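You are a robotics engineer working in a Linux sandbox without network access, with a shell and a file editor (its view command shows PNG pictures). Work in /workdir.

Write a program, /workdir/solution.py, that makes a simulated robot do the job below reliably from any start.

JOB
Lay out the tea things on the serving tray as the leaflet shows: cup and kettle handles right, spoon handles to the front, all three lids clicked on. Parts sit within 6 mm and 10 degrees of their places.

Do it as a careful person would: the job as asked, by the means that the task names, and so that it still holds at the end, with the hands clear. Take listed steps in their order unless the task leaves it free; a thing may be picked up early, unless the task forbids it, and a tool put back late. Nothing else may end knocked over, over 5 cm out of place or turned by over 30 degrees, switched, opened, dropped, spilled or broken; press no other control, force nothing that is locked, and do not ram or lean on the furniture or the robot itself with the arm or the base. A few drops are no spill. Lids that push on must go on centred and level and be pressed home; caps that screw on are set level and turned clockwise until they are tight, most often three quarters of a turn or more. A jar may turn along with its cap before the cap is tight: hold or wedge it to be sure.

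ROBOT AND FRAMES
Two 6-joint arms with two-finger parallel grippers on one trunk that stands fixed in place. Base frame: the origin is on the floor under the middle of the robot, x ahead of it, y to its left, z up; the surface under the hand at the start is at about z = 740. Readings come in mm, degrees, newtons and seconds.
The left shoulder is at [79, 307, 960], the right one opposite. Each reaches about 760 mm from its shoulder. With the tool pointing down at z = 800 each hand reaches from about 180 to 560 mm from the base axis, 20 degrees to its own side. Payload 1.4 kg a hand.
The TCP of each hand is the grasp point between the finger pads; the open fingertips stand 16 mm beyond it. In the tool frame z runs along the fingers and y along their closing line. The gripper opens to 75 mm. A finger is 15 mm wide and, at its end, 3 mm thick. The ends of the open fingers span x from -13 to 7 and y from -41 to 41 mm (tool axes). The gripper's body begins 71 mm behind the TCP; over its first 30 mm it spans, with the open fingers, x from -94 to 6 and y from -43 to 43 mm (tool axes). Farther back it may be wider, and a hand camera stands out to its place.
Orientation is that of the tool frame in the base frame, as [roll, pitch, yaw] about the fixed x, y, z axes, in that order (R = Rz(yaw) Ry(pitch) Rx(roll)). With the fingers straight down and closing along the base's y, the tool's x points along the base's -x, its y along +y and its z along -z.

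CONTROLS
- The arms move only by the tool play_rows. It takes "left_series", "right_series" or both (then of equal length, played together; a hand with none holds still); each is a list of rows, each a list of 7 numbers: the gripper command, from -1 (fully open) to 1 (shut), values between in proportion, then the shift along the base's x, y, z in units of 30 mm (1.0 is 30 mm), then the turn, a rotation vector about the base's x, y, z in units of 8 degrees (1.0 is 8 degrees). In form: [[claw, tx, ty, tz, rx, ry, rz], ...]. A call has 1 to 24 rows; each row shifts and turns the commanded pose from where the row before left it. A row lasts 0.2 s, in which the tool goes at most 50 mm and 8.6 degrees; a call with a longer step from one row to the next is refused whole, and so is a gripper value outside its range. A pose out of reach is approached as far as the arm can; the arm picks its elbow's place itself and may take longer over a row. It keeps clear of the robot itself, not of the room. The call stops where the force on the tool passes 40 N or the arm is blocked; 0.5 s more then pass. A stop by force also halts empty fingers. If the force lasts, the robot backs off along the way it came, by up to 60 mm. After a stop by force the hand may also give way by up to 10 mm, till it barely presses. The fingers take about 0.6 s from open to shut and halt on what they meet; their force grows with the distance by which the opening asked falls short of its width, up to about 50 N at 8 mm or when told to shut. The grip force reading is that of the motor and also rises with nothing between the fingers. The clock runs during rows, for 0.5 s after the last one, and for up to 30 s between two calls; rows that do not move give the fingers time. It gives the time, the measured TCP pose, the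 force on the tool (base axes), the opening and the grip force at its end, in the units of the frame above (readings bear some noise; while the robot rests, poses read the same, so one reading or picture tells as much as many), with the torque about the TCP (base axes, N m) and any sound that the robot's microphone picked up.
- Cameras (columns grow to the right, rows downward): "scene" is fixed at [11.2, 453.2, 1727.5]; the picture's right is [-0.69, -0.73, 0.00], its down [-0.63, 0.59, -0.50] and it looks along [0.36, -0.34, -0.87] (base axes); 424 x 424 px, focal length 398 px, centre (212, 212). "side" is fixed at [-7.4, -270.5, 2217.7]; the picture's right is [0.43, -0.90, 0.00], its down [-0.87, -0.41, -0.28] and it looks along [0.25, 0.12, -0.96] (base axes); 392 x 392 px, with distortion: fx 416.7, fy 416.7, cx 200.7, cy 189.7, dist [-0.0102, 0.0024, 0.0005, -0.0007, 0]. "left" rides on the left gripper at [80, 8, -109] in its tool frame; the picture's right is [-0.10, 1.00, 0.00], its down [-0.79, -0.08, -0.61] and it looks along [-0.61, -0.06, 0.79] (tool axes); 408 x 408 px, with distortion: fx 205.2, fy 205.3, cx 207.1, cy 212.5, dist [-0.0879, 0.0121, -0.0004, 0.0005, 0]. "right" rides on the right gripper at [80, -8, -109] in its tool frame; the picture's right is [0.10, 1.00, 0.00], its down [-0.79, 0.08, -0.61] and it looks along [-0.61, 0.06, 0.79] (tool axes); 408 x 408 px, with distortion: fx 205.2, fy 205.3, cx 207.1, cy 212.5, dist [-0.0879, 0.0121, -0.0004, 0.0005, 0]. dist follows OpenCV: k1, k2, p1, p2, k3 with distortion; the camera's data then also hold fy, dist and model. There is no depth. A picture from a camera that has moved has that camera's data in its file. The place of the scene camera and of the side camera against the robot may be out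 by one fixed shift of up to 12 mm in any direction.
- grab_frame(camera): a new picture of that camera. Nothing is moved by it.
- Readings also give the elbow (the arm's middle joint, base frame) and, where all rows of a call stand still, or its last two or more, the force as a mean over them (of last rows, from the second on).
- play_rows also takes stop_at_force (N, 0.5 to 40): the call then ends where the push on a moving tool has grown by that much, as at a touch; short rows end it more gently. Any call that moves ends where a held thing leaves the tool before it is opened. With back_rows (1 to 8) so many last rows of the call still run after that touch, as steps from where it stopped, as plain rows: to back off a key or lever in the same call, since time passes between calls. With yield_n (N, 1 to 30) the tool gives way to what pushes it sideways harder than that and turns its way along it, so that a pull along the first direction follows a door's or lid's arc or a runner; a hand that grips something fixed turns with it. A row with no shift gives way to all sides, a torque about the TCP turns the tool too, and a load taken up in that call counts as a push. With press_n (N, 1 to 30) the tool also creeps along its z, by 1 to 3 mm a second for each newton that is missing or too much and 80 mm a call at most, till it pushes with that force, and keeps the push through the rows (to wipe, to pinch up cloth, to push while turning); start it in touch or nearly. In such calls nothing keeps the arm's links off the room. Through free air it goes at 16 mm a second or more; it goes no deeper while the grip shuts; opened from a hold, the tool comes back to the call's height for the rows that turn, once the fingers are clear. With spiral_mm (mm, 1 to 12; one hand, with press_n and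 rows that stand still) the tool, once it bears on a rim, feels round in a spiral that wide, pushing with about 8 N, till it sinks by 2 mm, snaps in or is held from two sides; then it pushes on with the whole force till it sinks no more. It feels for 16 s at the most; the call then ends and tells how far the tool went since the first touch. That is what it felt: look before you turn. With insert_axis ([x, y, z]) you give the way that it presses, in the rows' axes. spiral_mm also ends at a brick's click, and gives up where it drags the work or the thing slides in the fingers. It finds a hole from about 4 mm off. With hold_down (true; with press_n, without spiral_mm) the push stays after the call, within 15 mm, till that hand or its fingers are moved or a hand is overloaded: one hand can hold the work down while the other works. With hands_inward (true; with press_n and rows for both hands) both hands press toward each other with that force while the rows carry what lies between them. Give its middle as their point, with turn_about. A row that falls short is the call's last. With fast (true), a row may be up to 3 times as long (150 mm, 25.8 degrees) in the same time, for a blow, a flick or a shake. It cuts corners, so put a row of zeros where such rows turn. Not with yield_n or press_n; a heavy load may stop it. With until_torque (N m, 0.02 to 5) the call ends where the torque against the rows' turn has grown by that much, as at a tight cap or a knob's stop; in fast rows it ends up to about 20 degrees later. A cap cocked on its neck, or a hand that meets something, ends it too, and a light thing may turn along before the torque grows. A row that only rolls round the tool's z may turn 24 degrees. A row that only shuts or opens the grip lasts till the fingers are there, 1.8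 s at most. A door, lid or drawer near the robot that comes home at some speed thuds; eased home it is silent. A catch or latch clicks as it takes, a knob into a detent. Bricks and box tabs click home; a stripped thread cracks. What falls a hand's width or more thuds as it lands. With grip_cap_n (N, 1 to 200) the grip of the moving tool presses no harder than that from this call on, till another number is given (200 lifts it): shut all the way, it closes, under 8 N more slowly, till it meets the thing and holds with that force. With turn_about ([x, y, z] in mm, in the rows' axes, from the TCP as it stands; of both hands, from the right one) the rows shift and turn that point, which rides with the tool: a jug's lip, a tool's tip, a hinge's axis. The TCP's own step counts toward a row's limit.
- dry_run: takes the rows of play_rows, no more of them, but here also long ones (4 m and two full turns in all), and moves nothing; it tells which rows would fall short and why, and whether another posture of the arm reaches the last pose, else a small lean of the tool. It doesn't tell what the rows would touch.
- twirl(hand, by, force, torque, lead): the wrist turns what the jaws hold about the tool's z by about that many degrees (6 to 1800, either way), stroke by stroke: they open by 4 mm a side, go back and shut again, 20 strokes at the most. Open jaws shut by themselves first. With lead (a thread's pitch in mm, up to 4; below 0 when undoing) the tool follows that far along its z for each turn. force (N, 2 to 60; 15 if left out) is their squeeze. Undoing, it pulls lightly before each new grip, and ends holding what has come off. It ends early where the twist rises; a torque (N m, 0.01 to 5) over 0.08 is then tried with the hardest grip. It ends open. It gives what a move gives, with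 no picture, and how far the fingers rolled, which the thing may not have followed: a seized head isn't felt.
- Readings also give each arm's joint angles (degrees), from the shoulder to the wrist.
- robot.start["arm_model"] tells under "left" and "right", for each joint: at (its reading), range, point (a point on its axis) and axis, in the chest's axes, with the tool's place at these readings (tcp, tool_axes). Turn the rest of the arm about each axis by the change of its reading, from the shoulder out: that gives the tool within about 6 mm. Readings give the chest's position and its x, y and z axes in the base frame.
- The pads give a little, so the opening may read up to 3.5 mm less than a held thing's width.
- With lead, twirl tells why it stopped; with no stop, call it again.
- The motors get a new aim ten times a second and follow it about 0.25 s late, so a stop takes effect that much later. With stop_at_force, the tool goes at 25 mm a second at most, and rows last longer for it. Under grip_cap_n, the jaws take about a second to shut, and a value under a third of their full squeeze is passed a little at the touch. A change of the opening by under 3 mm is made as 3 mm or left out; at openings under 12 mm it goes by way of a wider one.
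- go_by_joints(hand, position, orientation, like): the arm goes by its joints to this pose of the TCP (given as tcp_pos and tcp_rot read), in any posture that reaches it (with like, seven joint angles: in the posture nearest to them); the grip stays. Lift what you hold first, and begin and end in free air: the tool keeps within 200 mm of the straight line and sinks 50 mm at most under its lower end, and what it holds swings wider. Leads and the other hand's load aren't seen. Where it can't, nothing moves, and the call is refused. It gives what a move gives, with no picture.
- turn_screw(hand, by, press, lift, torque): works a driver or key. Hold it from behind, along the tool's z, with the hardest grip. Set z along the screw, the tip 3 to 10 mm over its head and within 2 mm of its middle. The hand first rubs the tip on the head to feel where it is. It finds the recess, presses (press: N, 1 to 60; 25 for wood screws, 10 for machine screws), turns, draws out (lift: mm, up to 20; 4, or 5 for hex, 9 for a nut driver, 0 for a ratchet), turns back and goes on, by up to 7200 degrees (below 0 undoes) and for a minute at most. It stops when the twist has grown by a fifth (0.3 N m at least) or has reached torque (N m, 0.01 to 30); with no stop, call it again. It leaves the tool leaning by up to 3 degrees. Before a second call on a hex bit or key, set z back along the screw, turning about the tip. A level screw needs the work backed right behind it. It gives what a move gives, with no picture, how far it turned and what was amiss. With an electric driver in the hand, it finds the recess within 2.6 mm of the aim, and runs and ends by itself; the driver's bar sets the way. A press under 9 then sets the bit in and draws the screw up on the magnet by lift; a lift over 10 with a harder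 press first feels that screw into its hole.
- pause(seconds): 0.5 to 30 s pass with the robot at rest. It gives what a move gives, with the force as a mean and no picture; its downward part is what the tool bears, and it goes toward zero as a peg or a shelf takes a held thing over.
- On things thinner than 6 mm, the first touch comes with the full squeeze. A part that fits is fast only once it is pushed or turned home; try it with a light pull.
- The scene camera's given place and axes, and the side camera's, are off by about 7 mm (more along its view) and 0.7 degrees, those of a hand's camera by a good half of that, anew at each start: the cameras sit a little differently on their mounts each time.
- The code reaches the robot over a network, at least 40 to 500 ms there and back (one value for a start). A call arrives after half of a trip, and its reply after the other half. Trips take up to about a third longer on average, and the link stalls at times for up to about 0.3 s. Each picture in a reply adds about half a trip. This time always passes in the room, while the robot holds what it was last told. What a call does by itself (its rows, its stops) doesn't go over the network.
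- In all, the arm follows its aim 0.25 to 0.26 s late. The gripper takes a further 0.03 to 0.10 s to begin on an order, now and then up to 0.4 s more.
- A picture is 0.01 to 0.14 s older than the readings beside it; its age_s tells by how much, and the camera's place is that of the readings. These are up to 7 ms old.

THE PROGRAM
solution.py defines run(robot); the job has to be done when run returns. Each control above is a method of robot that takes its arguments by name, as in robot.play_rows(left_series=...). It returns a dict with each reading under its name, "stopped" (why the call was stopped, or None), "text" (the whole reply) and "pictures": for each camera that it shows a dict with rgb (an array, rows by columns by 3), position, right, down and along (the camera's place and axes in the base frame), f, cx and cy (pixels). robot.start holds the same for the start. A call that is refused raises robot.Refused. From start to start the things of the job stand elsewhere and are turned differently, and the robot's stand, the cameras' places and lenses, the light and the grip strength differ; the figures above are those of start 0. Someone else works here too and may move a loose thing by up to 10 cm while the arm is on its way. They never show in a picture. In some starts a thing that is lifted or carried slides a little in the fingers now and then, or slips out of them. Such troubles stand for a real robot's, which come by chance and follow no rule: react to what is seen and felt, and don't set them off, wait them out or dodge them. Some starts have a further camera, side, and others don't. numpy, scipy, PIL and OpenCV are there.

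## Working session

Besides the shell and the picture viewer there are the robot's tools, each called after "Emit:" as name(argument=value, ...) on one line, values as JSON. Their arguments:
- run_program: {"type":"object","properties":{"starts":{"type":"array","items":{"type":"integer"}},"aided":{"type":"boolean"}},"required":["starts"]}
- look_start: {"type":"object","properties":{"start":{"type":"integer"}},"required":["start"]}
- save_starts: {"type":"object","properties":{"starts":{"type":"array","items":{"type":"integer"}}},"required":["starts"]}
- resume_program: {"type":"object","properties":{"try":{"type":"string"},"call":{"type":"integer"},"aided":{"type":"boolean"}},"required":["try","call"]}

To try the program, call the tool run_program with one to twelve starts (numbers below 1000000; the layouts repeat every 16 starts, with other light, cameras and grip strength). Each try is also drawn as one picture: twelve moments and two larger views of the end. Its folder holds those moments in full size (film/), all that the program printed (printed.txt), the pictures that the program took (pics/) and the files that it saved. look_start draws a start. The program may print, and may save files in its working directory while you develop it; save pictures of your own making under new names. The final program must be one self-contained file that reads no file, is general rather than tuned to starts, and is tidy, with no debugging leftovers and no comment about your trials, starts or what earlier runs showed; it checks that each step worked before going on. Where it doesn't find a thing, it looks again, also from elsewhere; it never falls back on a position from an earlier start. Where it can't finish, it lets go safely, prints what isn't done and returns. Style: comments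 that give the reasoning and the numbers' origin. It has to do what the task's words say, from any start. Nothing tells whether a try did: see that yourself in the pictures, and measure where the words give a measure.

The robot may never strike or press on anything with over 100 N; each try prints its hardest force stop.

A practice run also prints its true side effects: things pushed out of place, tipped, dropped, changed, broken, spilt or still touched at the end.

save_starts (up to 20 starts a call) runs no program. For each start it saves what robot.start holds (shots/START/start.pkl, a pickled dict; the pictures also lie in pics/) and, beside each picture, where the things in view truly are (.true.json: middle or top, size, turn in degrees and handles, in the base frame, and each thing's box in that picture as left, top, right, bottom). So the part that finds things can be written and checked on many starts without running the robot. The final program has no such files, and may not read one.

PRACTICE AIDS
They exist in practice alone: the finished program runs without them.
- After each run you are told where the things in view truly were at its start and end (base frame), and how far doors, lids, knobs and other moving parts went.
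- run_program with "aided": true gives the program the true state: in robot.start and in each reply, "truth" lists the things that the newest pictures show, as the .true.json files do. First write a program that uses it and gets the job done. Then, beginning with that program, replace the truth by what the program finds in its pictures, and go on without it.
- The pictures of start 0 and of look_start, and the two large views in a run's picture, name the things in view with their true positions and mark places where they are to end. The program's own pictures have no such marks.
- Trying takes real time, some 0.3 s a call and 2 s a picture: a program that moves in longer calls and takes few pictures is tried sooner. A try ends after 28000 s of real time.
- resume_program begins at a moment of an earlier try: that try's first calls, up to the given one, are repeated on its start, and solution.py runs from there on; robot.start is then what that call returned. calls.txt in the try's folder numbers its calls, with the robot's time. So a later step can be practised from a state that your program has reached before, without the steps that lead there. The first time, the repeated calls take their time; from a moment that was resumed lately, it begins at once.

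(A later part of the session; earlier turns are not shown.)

Emit:
run_program(starts=[1024,1025,1026,1027,1028,1029,1030,1031,1032,1033,1034,1035])

```text
start 1024: the program ran to its end; ended at 1385 s after 881 calls; force stops 0; side effects: none; picture: runs/051_start1024/film.png
truly, at the start (base frame, mm): serving tray middle [318.0, 43.0, 749.0], turned -92.0 degrees; small guest kettle middle [434.0, 428.0, 810.0], turned -85.0 degrees; small fluted glass middle [259.0, 469.0, 790.0], turned -85.0 degrees; banded napkin pack middle [284.0, 360.0, 777.0], turned 5.0 degrees; rimmed cork coaster middle [397.0, -573.0, 746.0], turned -120.0 degrees; round napkin stand middle [696.0, -489.0, 768.0], turned -65.0 degrees; blue-rimmed saucer middle [222.0, -326.0, 748.0], turned -87.0 degrees; blue-banded cup middle [371.0, -247.0, 771.0], turned -170.0 degrees; black-handled spoon middle [530.0, 4.0, 745.0], turned 16.0 degrees; blue-rimmed saucer middle [237.0, -500.0, 748.0], turned -70.0 degrees; blue-banded cup middle [355.0, -354.0, 771.0], turned -172.0 degrees; black-handled spoon middle [587.0, -22.0, 745.0], turned -3.0 degrees; pink tea tub middle [516.0, -266.0, 760.0], turned -93.0 degrees; tea bag pack middle [719.0, -348.0, 757.0], turned 26.0 degrees; pink sugar tub middle [463.0, -342.0, 760.0], turned -100.0 degrees; sugar sachet pack middle [551.0, -172.0, 757.0], turned 165.0 degrees
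truly, at the end (base frame, mm): serving tray middle [317.0, 40.0, 749.0], turned -92.0 degrees; small guest kettle middle [387.0, -112.0, 812.0], turned -92.0 degrees; small fluted glass middle [215.0, -118.0, 798.0], turned -24.0 degrees; banded napkin pack middle [408.0, 199.0, 787.0], turned -91.0 degrees; rimmed cork coaster middle [214.0, -120.0, 752.0], turned 30.0 degrees; round napkin stand middle [408.0, 196.0, 774.0], turned 89.0 degrees; blue-rimmed saucer middle [244.0, 190.0, 754.0], turned -114.0 degrees; blue-banded cup middle [239.0, 11.0, 782.0], turned -91.0 degrees; black-handled spoon middle [244.0, 106.0, 751.0], turned -91.0 degrees; blue-rimmed saucer middle [240.0, 26.0, 754.0], turned -88.0 degrees; blue-banded cup middle [242.0, 177.0, 782.0], turned -92.0 degrees; black-handled spoon middle [237.0, -58.0, 751.0], turned -92.0 degrees; pink tea tub middle [406.0, 103.0, 766.0], turned -90.0 degrees; tea bag pack middle [406.0, 103.0, 767.0], turned 90.0 degrees; pink sugar tub middle [404.0, 26.0, 766.0], turned -92.0 degrees; sugar sachet pack middle [401.0, 26.0, 767.0], turned 87.0 degrees
The saucer needs another go: the robot is in its own way
undone []
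cpu 105

start 1025: the program ran to its end; ended at 1329 s after 782 calls; force stops 0; side effects: none; picture: runs/051_start1025/film.png
truly, at the start (base frame, mm): serving tray middle [314.0, 40.0, 749.0], turned -94.0 degrees; small guest kettle middle [431.0, 469.0, 810.0], turned -85.0 degrees; small fluted glass middle [256.0, 509.0, 790.0], turned -85.0 degrees; banded napkin pack middle [282.0, 401.0, 777.0], turned 5.0 degrees; rimmed cork coaster middle [372.0, -513.0, 746.0], turned -16.0 degrees; round napkin stand middle [743.0, -384.0, 768.0], turned 135.0 degrees; blue-rimmed saucer middle [213.0, -304.0, 748.0], turned -82.0 degrees; blue-banded cup middle [356.0, -265.0, 771.0], turned -160.0 degrees; black-handled spoon middle [530.0, -42.0, 745.0], turned 6.0 degrees; blue-rimmed saucer middle [208.0, -453.0, 748.0], turned -85.0 degrees; blue-banded cup middle [370.0, -371.0, 771.0], turned 170.0 degrees; black-handled spoon middle [587.0, -33.0, 745.0], turned -3.0 degrees; pink tea tub middle [611.0, -286.0, 760.0], turned 111.0 degrees; tea bag pack middle [615.0, -168.0, 757.0], turned -132.0 degrees; pink sugar tub middle [478.0, -295.0, 760.0], turned -91.0 degrees; sugar sachet pack middle [745.0, -191.0, 757.0], turned 84.0 degrees
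truly, at the end (base frame, mm): serving tray middle [314.0, 40.0, 749.0], turned -94.0 degrees; small guest kettle middle [375.0, -117.0, 812.0], turned -93.0 degrees; small fluted glass middle [206.0, -114.0, 798.0], turned -44.0 degrees; banded napkin pack middle [417.0, 190.0, 787.0], turned -94.0 degrees; rimmed cork coaster middle [204.0, -115.0, 752.0], turned 100.0 degrees; round napkin stand middle [416.0, 189.0, 774.0], turned -95.0 degrees; blue-rimmed saucer middle [248.0, 192.0, 754.0], turned -74.0 degrees; blue-banded cup middle [238.0, 14.0, 782.0], turned -95.0 degrees; black-handled spoon middle [243.0, 110.0, 751.0], turned -95.0 degrees; blue-rimmed saucer middle [240.0, 28.0, 755.0], turned -72.0 degrees; blue-banded cup middle [249.0, 181.0, 782.0], turned -95.0 degrees; black-handled spoon middle [230.0, -54.0, 751.0], turned -95.0 degrees; pink tea tub middle [408.0, 99.0, 766.0], turned 85.0 degrees; tea bag pack middle [407.0, 98.0, 767.0], turned -95.0 degrees; pink sugar tub middle [401.0, 21.0, 766.0], turned -94.0 degrees; sugar sachet pack middle [400.0, 22.0, 767.0], turned 84.0 degrees
undone []
cpu 79

start 1026: the program ran to its end; ended at 1363 s after 833 calls; force stops 0; side effects: none; picture: runs/051_start1026/film.png
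truly, at the start (base frame, mm): serving tray middle [375.0, 58.0, 749.0], turned -93.0 degrees; small guest kettle middle [474.0, 465.0, 810.0], turned -95.0 degrees; small fluted glass middle [310.0, 538.0, 790.0], turned -95.0 degrees; banded napkin pack middle [315.0, 427.0, 777.0], turned -5.0 degrees; rimmed cork coaster middle [398.0, -533.0, 746.0], turned -71.0 degrees; round napkin stand middle [731.0, -436.0, 768.0], turned -34.0 degrees; blue-rimmed saucer middle [276.0, -279.0, 748.0], turned -86.0 degrees; blue-banded cup middle [411.0, -236.0, 771.0], turned -179.0 degrees; black-handled spoon middle [582.0, -46.0, 745.0], turned -10.0 degrees; blue-rimmed saucer middle [264.0, -461.0, 748.0], turned 87.0 degrees; blue-banded cup middle [427.0, -394.0, 771.0], turned 63.0 degrees; black-handled spoon middle [644.0, 2.0, 745.0], turned -5.0 degrees; pink tea tub middle [581.0, -260.0, 760.0], turned -88.0 degrees; tea bag pack middle [605.0, -163.0, 757.0], turned -34.0 degrees; pink sugar tub middle [535.0, -342.0, 760.0], turned -83.0 degrees; sugar sachet pack middle [758.0, -295.0, 757.0], turned -71.0 degrees
truly, at the end (base frame, mm): serving tray middle [375.0, 58.0, 749.0], turned -93.0 degrees; small guest kettle middle [442.0, -97.0, 812.0], turned -92.0 degrees; small fluted glass middle [267.0, -98.0, 798.0], turned 112.0 degrees; banded napkin pack middle [472.0, 213.0, 787.0], turned -92.0 degrees; rimmed cork coaster middle [268.0, -100.0, 752.0], turned 45.0 degrees; round napkin stand middle [472.0, 211.0, 774.0], turned 87.0 degrees; blue-rimmed saucer middle [297.0, 44.0, 754.0], turned -76.0 degrees; blue-banded cup middle [296.0, 29.0, 782.0], turned -93.0 degrees; black-handled spoon middle [302.0, 129.0, 751.0], turned -93.0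 degrees; blue-rimmed saucer middle [309.0, 209.0, 754.0], turned 131.0 degrees; blue-banded cup middle [308.0, 199.0, 782.0], turned -93.0 degrees; black-handled spoon middle [292.0, -40.0, 751.0], turned -93.0 degrees; pink tea tub middle [468.0, 120.0, 766.0], turned -93.0 degrees; tea bag pack middle [465.0, 119.0, 767.0], turned -93.0 degrees; pink sugar tub middle [463.0, 40.0, 766.0], turned -94.0 degrees; sugar sachet pack middle [461.0, 41.0, 767.0], turned -94.0 degrees
undone []
cpu 82

start 1027: the program ran to its end; ended at 12501 s after 7084 calls; force stops 2, the hardest at 41 N; side effects: wt saucer1 on the floor; picture: runs/051_start1027/film.png
truly, at the start (base frame, mm): serving tray middle [302.0, 45.0, 749.0], turned -90.0 degrees; small guest kettle middle [458.0, 501.0, 810.0], turned -81.0 degrees; small fluted glass middle [281.0, 530.0, 790.0], turned -81.0 degrees; banded napkin pack middle [314.0, 423.0, 777.0], turned 9.0 degrees; rimmed cork coaster middle [377.0, -518.0, 746.0], turned 113.0 degrees; round napkin stand middle [635.0, -523.0, 768.0], turned -14.0 degrees; blue-rimmed saucer middle [209.0, -308.0, 748.0], turned -85.0 degrees; blue-banded cup middle [354.0, -266.0, 771.0], turned -150.0 degrees; black-handled spoon middle [518.0, 47.0, 745.0], turned 1.0 degrees; blue-rimmed saucer middle [200.0, -512.0, 748.0], turned -178.0 degrees; blue-banded cup middle [367.0, -404.0, 771.0], turned 175.0 degrees; black-handled spoon middle [566.0, 29.0, 745.0], turned 0.0 degrees; pink tea tub middle [480.0, -283.0, 760.0], turned -92.0 degrees; tea bag pack middle [778.0, -351.0, 757.0], turned 6.0 degrees; pink sugar tub middle [555.0, -168.0, 760.0], turned 6.0 degrees; sugar sachet pack middle [715.0, -249.0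, 757.0], turned 158.0 degrees
truly, at the end (base frame, mm): serving tray middle [409.0, 17.0, 749.0], turned -99.0 degrees; small guest kettle middle [454.0, -150.0, 812.0], turned -99.0 degrees; small fluted glass middle [369.0, -133.0, 777.0], turned -173.0 degrees; banded napkin pack middle [495.0, 270.0, 761.0], turned -47.0 degrees; rimmed cork coaster middle [285.0, -125.0, 755.0], turned -163.0 degrees; round napkin stand middle [459.0, 175.0, 777.0], turned -95.0 degrees; blue-rimmed saucer middle [329.0, 37.0, 758.0], turned -171.0 degrees; blue-banded cup middle [353.0, -269.0, 771.0], turned -152.0 degrees; black-handled spoon middle [346.0, 100.0, 755.0], turned 171.0 degrees; blue-rimmed saucer middle [-142.0, -674.0, 8.0], turned 131.0 degrees; blue-banded cup middle [321.0, 26.0, 786.0], turned -137.0 degrees; black-handled spoon middle [308.0, -39.0, 751.0], turned -102.0 degrees; pink tea tub middle [518.0, 31.0, 777.0], turned 85.0 degrees; tea bag pack middle [514.0, 89.0, 767.0], turned 81.0 degrees; pink sugar tub middle [451.0, -10.0, 771.0], turned -94.0 degrees; sugar sachet pack middle [517.0, -7.0, 768.0], turned -14.0 degrees
ds another go: stopped in row 10 (left hand): the held thing left the tool; the commanded pose is now the measured one
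The saucer needs another go: the jaws missed it
The saucer needs another go: stopped in row 5 (right hand): the held thing left the tool; the commanded pose is now the measured one
The sugar tub needs another go: it isn't there
The sugar tub needs another go: it isn't there
The sugar tub needs another go: it isn't there
The sugar tub needs another go: it isn't there
The sugar tub needs another go: there is no room for the hand
The sugar tub needs another go: there is no room for the hand
The kettle needs another go: it isn't there
The kettle needs another go: it isn't there
The sugar pack needs another go: it isn't there
The stand needs another go: it isn't there
The stand needs another go: the jaws missed it
The stand needs another go: the fingers have come down on something
The stand needs another go: it isn't there
The sugar tub needs another go: it isn't there
The napkin pack needs another go: it isn't there
The coaster needs another go: it isn't there
The coaster needs another go: stopped in row 6 (right hand): the force on the tool passed its limit at 40 N (the readings are from after the stop); the commanded pose is now the measured one
The coaster needs another go: stopped in row 6 (right hand): the force on the tool passed its limit at 41 N (the readings are from after the stop); the commanded pose is now the measured one
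The coaster needs another go: there is no room for the hand
The coaster needs another go: there is no room for the hand
The coaster needs another go: it isn't there
The sweet needs another go: it isn't there
The spoon needs another go: it isn't there
The spoon needs another go: the fingers have come down on something
The spoon needs another go: it isn't there
The spoon needs another go: it isn't there
undone [('stand', 'the stand is not to be seen'), ('tea', 'the tea tub is not to be seen'), ('sugar', None), ('sugar pack', 'the sugar pack is not to be seen'), ('tea pack', 'the tea tub is not to be seen'), ('napkins', 'the napkin pack is not to be seen'), ('sugar lid', None), ('tea lid', None), ('kettle lid', 'the kettle lid is not to be seen'), ('left saucer', 'the saucer is not to be seen'), ('sweet', 'the sweet is not to be seen'), ('left spoon', 'the spoon is out of reach'), ('right spoon', 'the spoon is out of reach'), ('glass', 'the glass is not to be seen'), ('left cup', None), ('right cup', None)]
cpu 865

start 1028: the program ran to its end; ended at 1453 s after 745 calls; force stops 0; side effects: none; picture: runs/051_start1028/film.png
truly, at the start (base frame, mm): serving tray middle [332.0, 54.0, 749.0], turned -91.0 degrees; small guest kettle middle [496.0, 500.0, 810.0], turned -69.0 degrees; small fluted glass middle [317.0, 493.0, 790.0], turned -69.0 degrees; banded napkin pack middle [370.0, 395.0, 777.0], turned 21.0 degrees; rimmed cork coaster middle [290.0, -576.0, 746.0], turned -131.0 degrees; round napkin stand middle [618.0, -517.0, 768.0], turned -176.0 degrees; blue-rimmed saucer middle [196.0, -305.0, 748.0], turned -90.0 degrees; blue-banded cup middle [359.0, -252.0, 771.0], turned -154.0 degrees; black-handled spoon middle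 [532.0, -46.0, 745.0], turned 0.0 degrees; blue-rimmed saucer middle [204.0, -450.0, 748.0], turned -84.0 degrees; blue-banded cup middle [370.0, -365.0, 771.0], turned 176.0 degrees; black-handled spoon middle [580.0, -40.0, 745.0], turned -5.0 degrees; pink tea tub middle [567.0, -216.0, 760.0], turned -86.0 degrees; tea bag pack middle [633.0, -383.0, 757.0], turned 61.0 degrees; pink sugar tub middle [533.0, -307.0, 760.0], turned 69.0 degrees; sugar sachet pack middle [676.0, -277.0, 757.0], turned 61.0 degrees
truly, at the end (base frame, mm): serving tray middle [331.0, 53.0, 749.0], turned -90.0 degrees; small guest kettle middle [404.0, -100.0, 812.0], turned -90.0 degrees; small fluted glass middle [231.0, -107.0, 798.0], turned -160.0 degrees; banded napkin pack middle [423.0, 210.0, 787.0], turned -89.0 degrees; rimmed cork coaster middle [231.0, -110.0, 752.0], turned 19.0 degrees; round napkin stand middle [422.0, 209.0, 774.0], turned -89.0 degrees; blue-rimmed saucer middle [256.0, 35.0, 754.0], turned -78.0 degrees; blue-banded cup middle [255.0, 25.0, 782.0], turned -90.0 degrees; black-handled spoon middle [254.0, 120.0, 751.0], turned -90.0 degrees; blue-rimmed saucer middle [259.0, 200.0, 754.0], turned 2.0 degrees; blue-banded cup middle [258.0, 191.0, 782.0], turned -90.0 degrees; black-handled spoon middle [254.0, -47.0, 751.0], turned -91.0 degrees; pink tea tub middle [418.0, 118.0, 766.0], turned -91.0 degrees; tea bag pack middle [416.0, 118.0, 767.0], turned 89.0 degrees; pink sugar tub middle [420.0, 40.0, 766.0], turned 90.0 degrees; sugar sachet pack middle [418.0, 40.0, 767.0], turned 91.0 degrees
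The saucer needs another go: the jaws missed it
undone []
cpu 90

start 1029: the program ran to its end; ended at 1617 s after 888 calls; force stops 0; side effects: none; picture: runs/051_start1029/film.png
truly, at the start (base frame, mm): serving tray middle [318.0, 32.0, 749.0], turned -91.0 degrees; small guest kettle middle [521.0, 465.0, 810.0], turned -96.0 degrees; small fluted glass middle [358.0, 540.0, 790.0], turned -96.0 degrees; banded napkin pack middle [361.0, 429.0, 777.0], turned -6.0 degrees; rimmed cork coaster middle [379.0, -521.0, 746.0], turned 129.0 degrees; round napkin stand middle [641.0, -540.0, 768.0], turned -137.0 degrees; blue-rimmed saucer middle [219.0, -276.0, 748.0], turned -93.0 degrees; blue-banded cup middle [359.0, -260.0, 771.0], turned -131.0 degrees; black-handled spoon middle [528.0, -81.0, 745.0], turned 2.0 degrees; blue-rimmed saucer middle [233.0, -534.0, 748.0], turned 11.0 degrees; blue-banded cup middle [313.0, -400.0, 771.0], turned -171.0 degrees; black-handled spoon middle [590.0, -70.0, 745.0], turned -3.0 degrees; pink tea tub middle [532.0, -252.0, 760.0], turned -96.0 degrees; tea bag pack middle [630.0, -228.0, 757.0], turned 74.0 degrees; pink sugar tub middle [536.0, -337.0, 760.0], turned -77.0 degrees; sugar sachet pack middle [677.0, -314.0, 757.0], turned 156.0 degrees
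truly, at the end (base frame, mm): serving tray middle [316.0, 30.0, 749.0], turned -91.0 degrees; small guest kettle middle [388.0, -125.0, 812.0], turned -90.0 degrees; small fluted glass middle [218.0, -130.0, 798.0], turned 163.0 degrees; banded napkin pack middle [405.0, 186.0, 787.0], turned -94.0 degrees; rimmed cork coaster middle [217.0, -132.0, 752.0], turned 104.0 degrees; round napkin stand middle [405.0, 186.0, 774.0], turned 88.0 degrees; blue-rimmed saucer middle [243.0, 175.0, 754.0], turned -97.0 degrees; blue-banded cup middle [237.0, 2.0, 782.0], turned -97.0 degrees; black-handled spoon middle [242.0, 95.0, 751.0], turned -92.0 degrees; blue-rimmed saucer middle [239.0, 11.0, 754.0], turned 20.0 degrees; blue-banded cup middle [241.0, 165.0, 782.0], turned -90.0 degrees; black-handled spoon middle [239.0, -68.0, 751.0], turned -91.0 degrees; pink tea tub middle [405.0, 95.0, 766.0], turned -91.0 degrees; tea bag pack middle [402.0, 95.0, 767.0], turned 89.0 degrees; pink sugar tub middle [404.0, 16.0, 766.0], turned -90.0 degrees; sugar sachet pack middle [401.0, 15.0, 767.0], turned 90.0 degrees
undone []
cpu 131

start 1030: the program ran to its end; ended at 1452 s after 866 calls; force stops 0; side effects: none; picture: runs/051_start1030/film.png
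truly, at the start (base frame, mm): serving tray middle [389.0, 66.0, 749.0], turned -90.0 degrees; small guest kettle middle [460.0, 452.0, 810.0], turned -91.0 degrees; small fluted glass middle [291.0, 513.0, 790.0], turned -91.0 degrees; banded napkin pack middle [304.0, 403.0, 777.0], turned -1.0 degrees; rimmed cork coaster middle [414.0, -524.0, 746.0], turned 156.0 degrees; round napkin stand middle [666.0, -486.0, 768.0], turned 42.0 degrees; blue-rimmed saucer middle [255.0, -272.0, 748.0], turned -99.0 degrees; blue-banded cup middle [412.0, -263.0, 771.0], turned -153.0 degrees; black-handled spoon middle [587.0, -39.0, 745.0], turned 7.0 degrees; blue-rimmed saucer middle [263.0, -487.0, 748.0], turned -105.0 degrees; blue-banded cup middle [418.0, -361.0, 771.0], turned -173.0 degrees; black-handled spoon middle [634.0, -46.0, 745.0], turned 0.0 degrees; pink tea tub middle [560.0, -233.0, 760.0], turned -92.0 degrees; tea bag pack middle [662.0, -203.0, 757.0], turned 43.0 degrees; pink sugar tub middle [577.0, -321.0, 760.0], turned -62.0 degrees; sugar sachet pack middle [711.0, -290.0, 757.0], turned -123.0 degrees
truly, at the end (base frame, mm): serving tray middle [389.0, 66.0, 749.0], turned -89.0 degrees; small guest kettle middle [465.0, -91.0, 812.0], turned -90.0 degrees; small fluted glass middle [292.0, -97.0, 798.0], turned 118.0 degrees; banded napkin pack middle [474.0, 226.0, 787.0], turned -87.0 degrees; rimmed cork coaster middle [295.0, -100.0, 752.0], turned -163.0 degrees; round napkin stand middle [474.0, 225.0, 774.0], turned 92.0 degrees; blue-rimmed saucer middle [313.0, 211.0, 754.0], turned -129.0 degrees; blue-banded cup middle [313.0, 200.0, 782.0], turned -89.0 degrees; black-handled spoon middle [311.0, 129.0, 751.0], turned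 -89.0 degrees; blue-rimmed saucer middle [313.0, 45.0, 754.0], turned 121.0 degrees; blue-banded cup middle [314.0, 33.0, 782.0], turned -86.0 degrees; black-handled spoon middle [313.0, -37.0, 751.0], turned -92.0 degrees; pink tea tub middle [479.0, 131.0, 766.0], turned 90.0 degrees; tea bag pack middle [478.0, 129.0, 767.0], turned 89.0 degrees; pink sugar tub middle [479.0, 53.0, 766.0], turned -88.0 degrees; sugar sachet pack middle [477.0, 53.0, 767.0], turned -89.0 degrees
undone []
cpu 81

start 1031: the program ran to its end; ended at 1874 s after 975 calls; force stops 0; side effects: none; picture: runs/051_start1031/film.png
truly, at the start (base frame, mm): serving tray middle [359.0, 32.0, 749.0], turned -91.0 degrees; small guest kettle middle [465.0, 423.0, 810.0], turned -93.0 degrees; small fluted glass middle [298.0, 489.0, 790.0], turned -93.0 degrees; banded napkin pack middle [307.0, 378.0, 777.0], turned -3.0 degrees; rimmed cork coaster middle [407.0, -479.0, 746.0], turned -89.0 degrees; round napkin stand middle [746.0, -439.0, 768.0], turned 134.0 degrees; blue-rimmed saucer middle [266.0, -296.0, 748.0], turned -79.0 degrees; blue-banded cup middle [401.0, -243.0, 771.0], turned 179.0 degrees; black-handled spoon middle [564.0, -33.0, 745.0], turned -22.0 degrees; blue-rimmed saucer middle [287.0, -493.0, 748.0], turned 88.0 degrees; blue-banded cup middle [405.0, -369.0, 771.0], turned 174.0 degrees; black-handled spoon middle [639.0, -25.0, 745.0], turned 4.0 degrees; pink tea tub middle [532.0, -277.0, 760.0], turned -95.0 degrees; tea bag pack middle [693.0, -184.0, 757.0], turned -91.0 degrees; pink sugar tub middle [810.0, -211.0, 760.0], turned -76.0 degrees; sugar sachet pack middle [581.0, -157.0, 757.0], turned -13.0 degrees
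truly, at the end (base frame, mm): serving tray middle [359.0, 35.0, 749.0], turned -91.0 degrees; small guest kettle middle [429.0, -117.0, 812.0], turned -91.0 degrees; small fluted glass middle [258.0, -126.0, 798.0], turned -47.0 degrees; banded napkin pack middle [448.0, 192.0, 787.0], turned -92.0 degrees; rimmed cork coaster middle [257.0, -127.0, 752.0], turned 90.0 degrees; round napkin stand middle [449.0, 190.0, 774.0], turned -91.0 degrees; blue-rimmed saucer middle [282.0, 18.0, 754.0], turned -89.0 degrees; blue-banded cup middle [283.0, 4.0, 782.0], turned -92.0 degrees; black-handled spoon middle [282.0, 100.0, 751.0], turned -90.0 degrees; blue-rimmed saucer middle [285.0, 184.0, 754.0], turned 142.0 degrees; blue-banded cup middle [286.0, 172.0, 782.0], turned -90.0 degrees; black-handled spoon middle [280.0, -61.0, 751.0], turned -91.0 degrees; pink tea tub middle [450.0, 100.0, 766.0], turned -91.0 degrees; tea bag pack middle [449.0, 99.0, 767.0], turned -90.0 degrees; pink sugar tub middle [447.0, 21.0, 766.0], turned 88.0 degrees; sugar sachet pack middle [446.0, 22.0, 767.0], turned -92.0 degrees
The sugar pack needs another go: it isn't there
undone []
cpu 83

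start 1032: the program ran to its end; ended at 1178 s after 718 calls; force stops 0; side effects: none; picture: runs/051_start1032/film.png
truly, at the start (base frame, mm): serving tray middle [334.0, -10.0, 749.0], turned -91.0 degrees; small guest kettle middle [421.0, 396.0, 810.0], turned -85.0 degrees; small fluted glass middle [247.0, 440.0, 790.0], turned -85.0 degrees; banded napkin pack middle [271.0, 331.0, 777.0], turned 5.0 degrees; rimmed cork coaster middle [367.0, -568.0, 746.0], turned 38.0 degrees; round napkin stand middle [730.0, -564.0, 768.0], turned 22.0 degrees; blue-rimmed saucer middle [203.0, -326.0, 748.0], turned -85.0 degrees; blue-banded cup middle [354.0, -316.0, 771.0], turned -150.0 degrees; black-handled spoon middle [542.0, -91.0, 745.0], turned 3.0 degrees; blue-rimmed saucer middle [225.0, -499.0, 748.0], turned -99.0 degrees; blue-banded cup middle [361.0, -417.0, 771.0], turned 157.0 degrees; black-handled spoon middle [591.0, -118.0, 745.0], turned 0.0 degrees; pink tea tub middle [595.0, -423.0, 760.0], turned 175.0 degrees; tea bag pack middle [679.0, -344.0, 757.0], turned -97.0 degrees; pink sugar tub middle [493.0, -351.0, 760.0], turned 41.0 degrees; sugar sachet pack middle [559.0, -249.0, 757.0], turned -115.0 degrees
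truly, at the end (base frame, mm): serving tray middle [333.0, -12.0, 749.0], turned -90.0 degrees; small guest kettle middle [405.0, -164.0, 812.0], turned -90.0 degrees; small fluted glass middle [235.0, -170.0, 798.0], turned 125.0 degrees; banded napkin pack middle [421.0, 147.0, 787.0], turned -89.0 degrees; rimmed cork coaster middle [233.0, -175.0, 752.0], turned 173.0 degrees; round napkin stand middle [421.0, 145.0, 774.0], turned 90.0 degrees; blue-rimmed saucer middle [256.0, -29.0, 754.0], turned -74.0 degrees; blue-banded cup middle [256.0, -44.0, 782.0], turned -90.0 degrees; black-handled spoon middle [256.0, 53.0, 751.0], turned -91.0 degrees; blue-rimmed saucer middle [255.0, 136.0, 754.0], turned -39.0 degrees; blue-banded cup middle [258.0, 126.0, 782.0], turned -90.0 degrees; black-handled spoon middle [255.0, -111.0, 751.0], turned -91.0 degrees; pink tea tub middle [423.0, 54.0, 766.0], turned -90.0 degrees; tea bag pack middle [421.0, 55.0, 767.0], turned -89.0 degrees; pink sugar tub middle [422.0, -28.0, 766.0], turned 90.0 degrees; sugar sachet pack middle [422.0, -29.0, 767.0], turned -91.0 degrees
The cup needs another go: it isn't there
undone []
cpu 79

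start 1033: the program ran to its end; ended at 1651 s after 1012 calls; force stops 0; side effects: none; picture: runs/051_start1033/film.png
truly, at the start (base frame, mm): serving tray middle [375.0, 79.0, 749.0], turned -90.0 degrees; small guest kettle middle [451.0, 543.0, 810.0], turned -74.0 degrees; small fluted glass middle [272.0, 549.0, 790.0], turned -74.0 degrees; banded napkin pack middle [318.0, 448.0, 777.0], turned 16.0 degrees; rimmed cork coaster middle [418.0, -520.0, 746.0], turned 164.0 degrees; round napkin stand middle [665.0, -464.0, 768.0], turned -177.0 degrees; blue-rimmed saucer middle [270.0, -245.0, 748.0], turned -80.0 degrees; blue-banded cup middle [404.0, -216.0, 771.0], turned -150.0 degrees; black-handled spoon middle [590.0, -7.0, 745.0], turned 2.0 degrees; blue-rimmed saucer middle [273.0, -389.0, 748.0], turned -95.0 degrees; blue-banded cup middle [403.0, -364.0, 771.0], turned 6.0 degrees; black-handled spoon middle [641.0, 18.0, 745.0], turned -2.0 degrees; pink tea tub middle [516.0, -185.0, 760.0], turned -92.0 degrees; tea bag pack middle [659.0, -140.0, 757.0], turned 109.0 degrees; pink sugar tub middle [531.0, -275.0, 760.0], turned 10.0 degrees; sugar sachet pack middle [633.0, -306.0, 757.0], turned -72.0 degrees
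truly, at the end (base frame, mm): serving tray middle [376.0, 78.0, 749.0], turned -90.0 degrees; small guest kettle middle [446.0, -75.0, 812.0], turned -91.0 degrees; small fluted glass middle [278.0, -82.0, 798.0], turned -178.0 degrees; banded napkin pack middle [461.0, 235.0, 787.0], turned -91.0 degrees; rimmed cork coaster middle [275.0, -85.0, 752.0], turned -152.0 degrees; round napkin stand middle [462.0, 237.0, 774.0], turned 89.0 degrees; blue-rimmed saucer middle [299.0, 63.0, 754.0], turned -62.0 degrees; blue-banded cup middle [300.0, 213.0, 782.0], turned -90.0 degrees; black-handled spoon middle [298.0, 144.0, 751.0], turned -90.0 degrees; blue-rimmed saucer middle [300.0, 227.0, 754.0], turned -82.0 degrees; blue-banded cup middle [300.0, 48.0, 782.0], turned -92.0 degrees; black-handled spoon middle [296.0, -21.0, 751.0], turned -90.0 degrees; pink tea tub middle [465.0, 144.0, 766.0], turned -90.0 degrees; tea bag pack middle [466.0, 144.0, 767.0], turned 90.0 degrees; pink sugar tub middle [465.0, 66.0, 766.0], turned 90.0 degrees; sugar sachet pack middle [464.0, 64.0, 767.0], turned -89.0 degrees
The cup needs another go: stopped in row 8 (right hand): the held thing left the tool; the commanded pose is now the measured one
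undone []
cpu 92

start 1034: the program ran to its end; ended at 1410 s after 853 calls; force stops 0; side effects: none; picture: runs/051_start1034/film.png
truly, at the start (base frame, mm): serving tray middle [311.0, -6.0, 749.0], turned -85.0 degrees; small guest kettle middle [509.0, 419.0, 810.0], turned -92.0 degrees; small fluted glass middle [341.0, 482.0, 790.0], turned -92.0 degrees; banded napkin pack middle [352.0, 372.0, 777.0], turned -2.0 degrees; rimmed cork coaster middle [370.0, -595.0, 746.0], turned -124.0 degrees; round napkin stand middle [705.0, -554.0, 768.0], turned -10.0 degrees; blue-rimmed saucer middle [222.0, -330.0, 748.0], turned -84.0 degrees; blue-banded cup middle [354.0, -316.0, 771.0], turned -150.0 degrees; black-handled spoon middle [523.0, -127.0, 745.0], turned -11.0 degrees; blue-rimmed saucer middle [221.0, -531.0, 748.0], turned -107.0 degrees; blue-banded cup middle [359.0, -454.0, 771.0], turned 162.0 degrees; black-handled spoon middle [592.0, -53.0, 745.0], turned 8.0 degrees; pink tea tub middle [553.0, -237.0, 760.0], turned 98.0 degrees; tea bag pack middle [526.0, -359.0, 757.0], turned 84.0 degrees; pink sugar tub middle [738.0, -266.0, 760.0], turned -105.0 degrees; sugar sachet pack middle [709.0, -426.0, 757.0], turned 18.0 degrees
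truly, at the end (base frame, mm): serving tray middle [308.0, -9.0, 749.0], turned -85.0 degrees; small guest kettle middle [396.0, -152.0, 812.0], turned -85.0 degrees; small fluted glass middle [224.0, -182.0, 798.0], turned 81.0 degrees; banded napkin pack middle [379.0, 159.0, 787.0], turned -84.0 degrees; rimmed cork coaster middle [224.0, -182.0, 752.0], turned 31.0 degrees; round napkin stand middle [380.0, 158.0, 774.0], turned 96.0 degrees; blue-rimmed saucer middle [235.0, -33.0, 754.0], turned -77.0 degrees; blue-banded cup middle [219.0, 118.0, 782.0], turned -88.0 degrees; black-handled spoon middle [227.0, 48.0, 751.0], turned -85.0 degrees; blue-rimmed saucer middle [218.0, 128.0, 754.0], turned -13.0 degrees; blue-banded cup middle [234.0, -47.0, 782.0], turned -85.0 degrees; black-handled spoon middle [241.0, -116.0, 751.0], turned -85.0 degrees; pink tea tub middle [390.0, 65.0, 766.0], turned 96.0 degrees; tea bag pack middle [388.0, 65.0, 767.0], turned 96.0 degrees; pink sugar tub middle [397.0, -14.0, 766.0], turned -84.0 degrees; sugar sachet pack middle [398.0, -16.0, 767.0], turned 95.0 degrees
undone []
cpu 85

start 1035: the program ran to its end; ended at 1380 s after 808 calls; force stops 0; side effects: none; picture: runs/051_start1035/film.png
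truly, at the start (base frame, mm): serving tray middle [337.0, 42.0, 749.0], turned -91.0 degrees; small guest kettle middle [439.0, 421.0, 810.0], turned -97.0 degrees; small fluted glass middle [277.0, 498.0, 790.0], turned -97.0 degrees; banded napkin pack middle [279.0, 387.0, 777.0], turned -7.0 degrees; rimmed cork coaster middle [360.0, -490.0, 746.0], turned -163.0 degrees; round napkin stand middle [653.0, -511.0, 768.0], turned 54.0 degrees; blue-rimmed saucer middle [221.0, -262.0, 748.0], turned -99.0 degrees; blue-banded cup middle [353.0, -235.0, 771.0], turned -9.0 degrees; black-handled spoon middle [529.0, 19.0, 745.0], turned 0.0 degrees; blue-rimmed saucer middle [204.0, -420.0, 748.0], turned -97.0 degrees; blue-banded cup middle [361.0, -361.0, 771.0], turned 160.0 degrees; black-handled spoon middle [567.0, -110.0, 745.0], turned 0.0 degrees; pink tea tub middle [701.0, -368.0, 760.0], turned 176.0 degrees; tea bag pack middle [444.0, -235.0, 757.0], turned 175.0 degrees; pink sugar tub middle [539.0, -321.0, 760.0], turned 34.0 degrees; sugar sachet pack middle [685.0, -258.0, 757.0], turned 123.0 degrees
truly, at the end (base frame, mm): serving tray middle [337.0, 41.0, 749.0], turned -91.0 degrees; small guest kettle middle [405.0, -112.0, 812.0], turned -91.0 degrees; small fluted glass middle [236.0, -118.0, 798.0], turned 83.0 degrees; banded napkin pack middle [429.0, 196.0, 787.0], turned -92.0 degrees; rimmed cork coaster middle [236.0, -121.0, 752.0], turned -1.0 degrees; round napkin stand middle [430.0, 196.0, 774.0], turned 89.0 degrees; blue-rimmed saucer middle [265.0, 189.0, 754.0], turned -130.0 degrees; blue-banded cup middle [264.0, 12.0, 782.0], turned -90.0 degrees; black-handled spoon middle [262.0, 108.0, 751.0], turned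 -90.0 degrees; blue-rimmed saucer middle [263.0, 27.0, 754.0], turned 169.0 degrees; blue-banded cup middle [266.0, 179.0, 782.0], turned -91.0 degrees; black-handled spoon middle [256.0, -60.0, 751.0], turned -92.0 degrees; pink tea tub middle [429.0, 105.0, 766.0], turned -91.0 degrees; tea bag pack middle [427.0, 104.0, 767.0], turned 89.0 degrees; pink sugar tub middle [427.0, 27.0, 766.0], turned 89.0 degrees; sugar sachet pack middle [422.0, 27.0, 767.0], turned 88.0 degrees
The saucer needs another go: the jaws missed it
undone []
cpu 83
```

```bash
cd /workdir && cat src/p[1-8]_*.py > solution.py && python3 -m py_compile solution.py && cat g0.txt g1.txt | grep -c LOST; grep -nE '^\[[0-9]+ [0-9]+s\] ([A-Z]| +(RECOVER|LOOK|CHECK|!!|blocked))' runs/051_start1027/log.txt | cut -c1-130 | head -70
```

```text
7
7:[52 119s] SURVEY
9:[83 170s] STAND cpu 29
65:[143 289s] TEA cpu 32
93:[168 332s] SUGAR cpu 33
121:[192 374s] KETTLE cpu 34
191:[245 463s] REVIEW
233:[254 482s] SUGAR PACK cpu 40
259:[293 555s]    !! None the held thing left the tool; the commanded pose is now the 
260:[293 555s]    blocked: stopped in row 10 (left hand): the held thing left the tool; the commanded pose is now the
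261:[293 555s]   RECOVER stopped in row 10 (left hand): the held thing left the tool; gap 12.8
263:[296 560s]   LOOK FOR sugar pack
268:[333 639s] SURVEY
270:[429 803s] SURVEY
272:[525 968s] FAILED sugar pack the sugar pack is not to be seen
274:[525 968s] TEA PACK cpu 58
385:[657 1176s]   CHECK tea
415:[662 1184s]   LOOK FOR tea tub
420:[695 1248s] TEA cpu 72
421:[695 1248s] SURVEY
423:[791 1413s] SURVEY
425:[887 1583s] FAILED tea the tea tub is not to be seen
427:[887 1583s] FAILED tea pack the tea tub is not to be seen
429:[887 1583s] NAPKINS cpu 92
508:[961 1701s]   CHECK stand
538:[966 1710s]   LOOK FOR stand
673:[1021 1830s] STAND cpu 106
674:[1021 1830s] SURVEY
676:[1117 1999s] SURVEY
678:[1213 2171s] FAILED stand the stand is not to be seen
680:[1213 2171s] FAILED napkins the stand is not to be seen
682:[1213 2171s] KETTLE LID cpu 135
986:[1555 2708s]   LOOK FOR kettle lid
1710:[2231 3773s] FAILED kettle lid the kettle lid won't sit
1712:[2231 3773s] RIGHT SAUCER cpu 190
1720:[2252 3802s]    blocked: the jaws missed it
1721:[2252 3802s]   RECOVER the jaws missed it gap 0.0
1722:[2254 3805s]   LOOK FOR saucer
1734:[2274 3845s]    !! thud the held thing left the tool; the commanded pose is now the 
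1735:[2274 3845s]    blocked: stopped in row 5 (right hand): the held thing left the tool; the commanded pose is now the
1736:[2274 3845s]   RECOVER stopped in row 5 (right hand): the held thing left the tool; gap 0.0
1737:[2276 3849s]   LOOK FOR saucer
1829:[2407 4084s] LEFT SAUCER cpu 214
1830:[2407 4084s] SURVEY
1832:[2502 4251s] SURVEY
1834:[2598 4426s] FAILED left saucer the saucer is not to be seen
1836:[2598 4426s] COASTER cpu 249
1888:[2657 4515s] SWEET cpu 251
1919:[2683 4561s] LEFT SPOON cpu 253
1964:[2705 4601s] RIGHT SPOON cpu 255
2011:[2759 4689s] REVIEW
2045:[2769 4711s]   CHECK sugar
2075:[2774 4719s]   LOOK FOR sugar tub
2105:[2787 4747s]   CHECK kettle
2135:[2792 4756s]   LOOK FOR kettle
2166:[2802 4774s]   CHECK coaster
2201:[2807 4784s] STAND cpu 267
2202:[2807 4784s] SURVEY
2204:[2903 4953s] SURVEY
2206:[2999 5128s] FAILED stand the stand is not to be seen
2208:[2999 5128s] TEA cpu 298
2209:[2999 5128s] SURVEY
2211:[3095 5301s] SURVEY
2213:[3191 5474s] FAILED tea the tea tub is not to be seen
2215:[3191 5474s] SUGAR cpu 322
2218:[3195 5486s]    blocked: it isn't there
2219:[3195 5486s]   RECOVER it isn't there gap 20.0
2220:[3196 5489s]   LOOK FOR sugar tub
2224:[3207 5511s]    blocked: it isn't there
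2225:[3207 5511s]   RECOVER it isn't there gap 22.7
2226:[3208 5514s]   LOOK FOR sugar tub
```

View /workdir/runs/051_start1027/film.png

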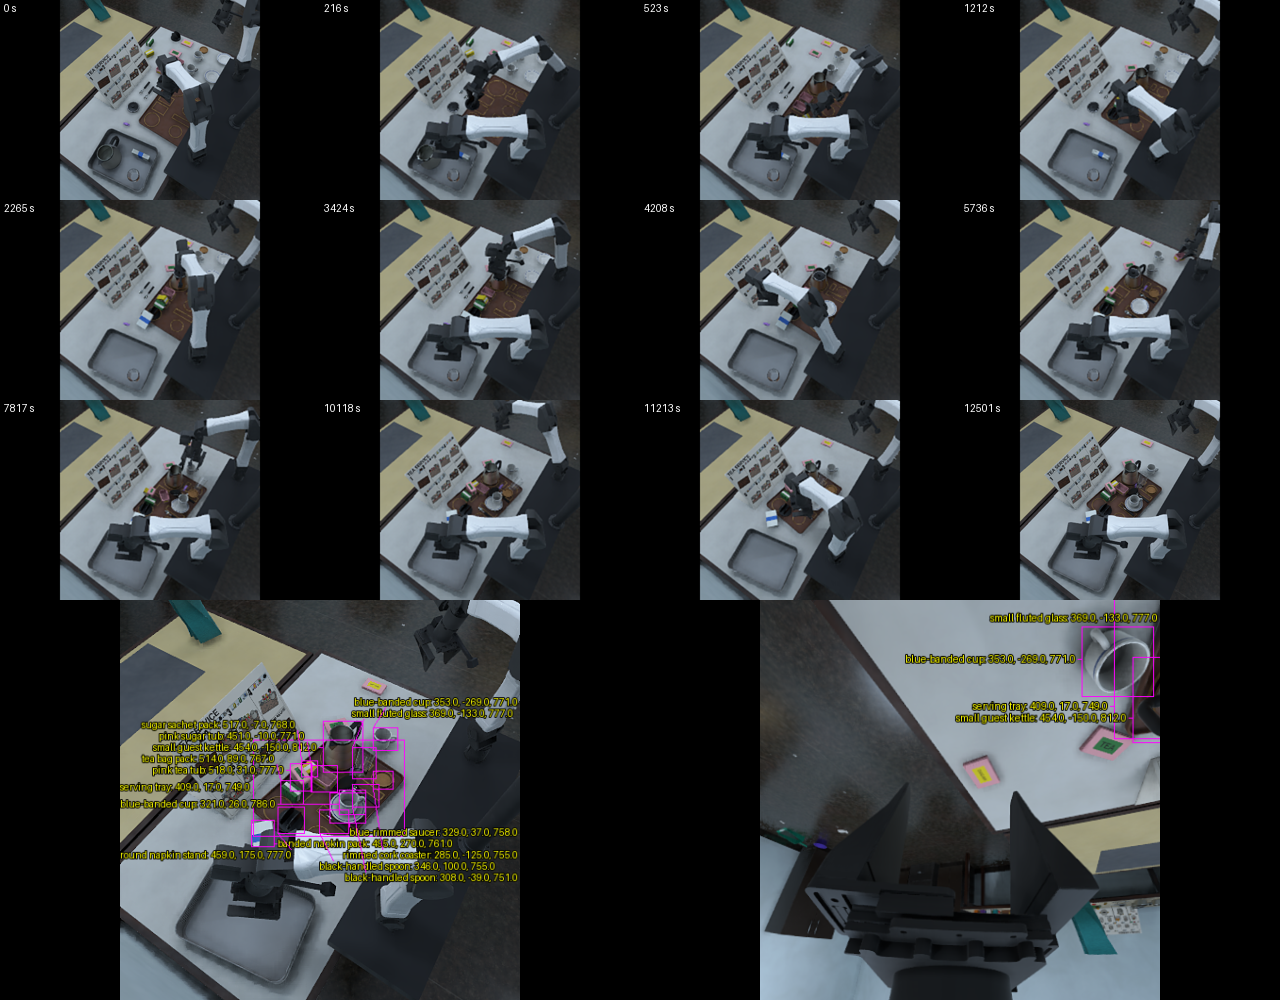

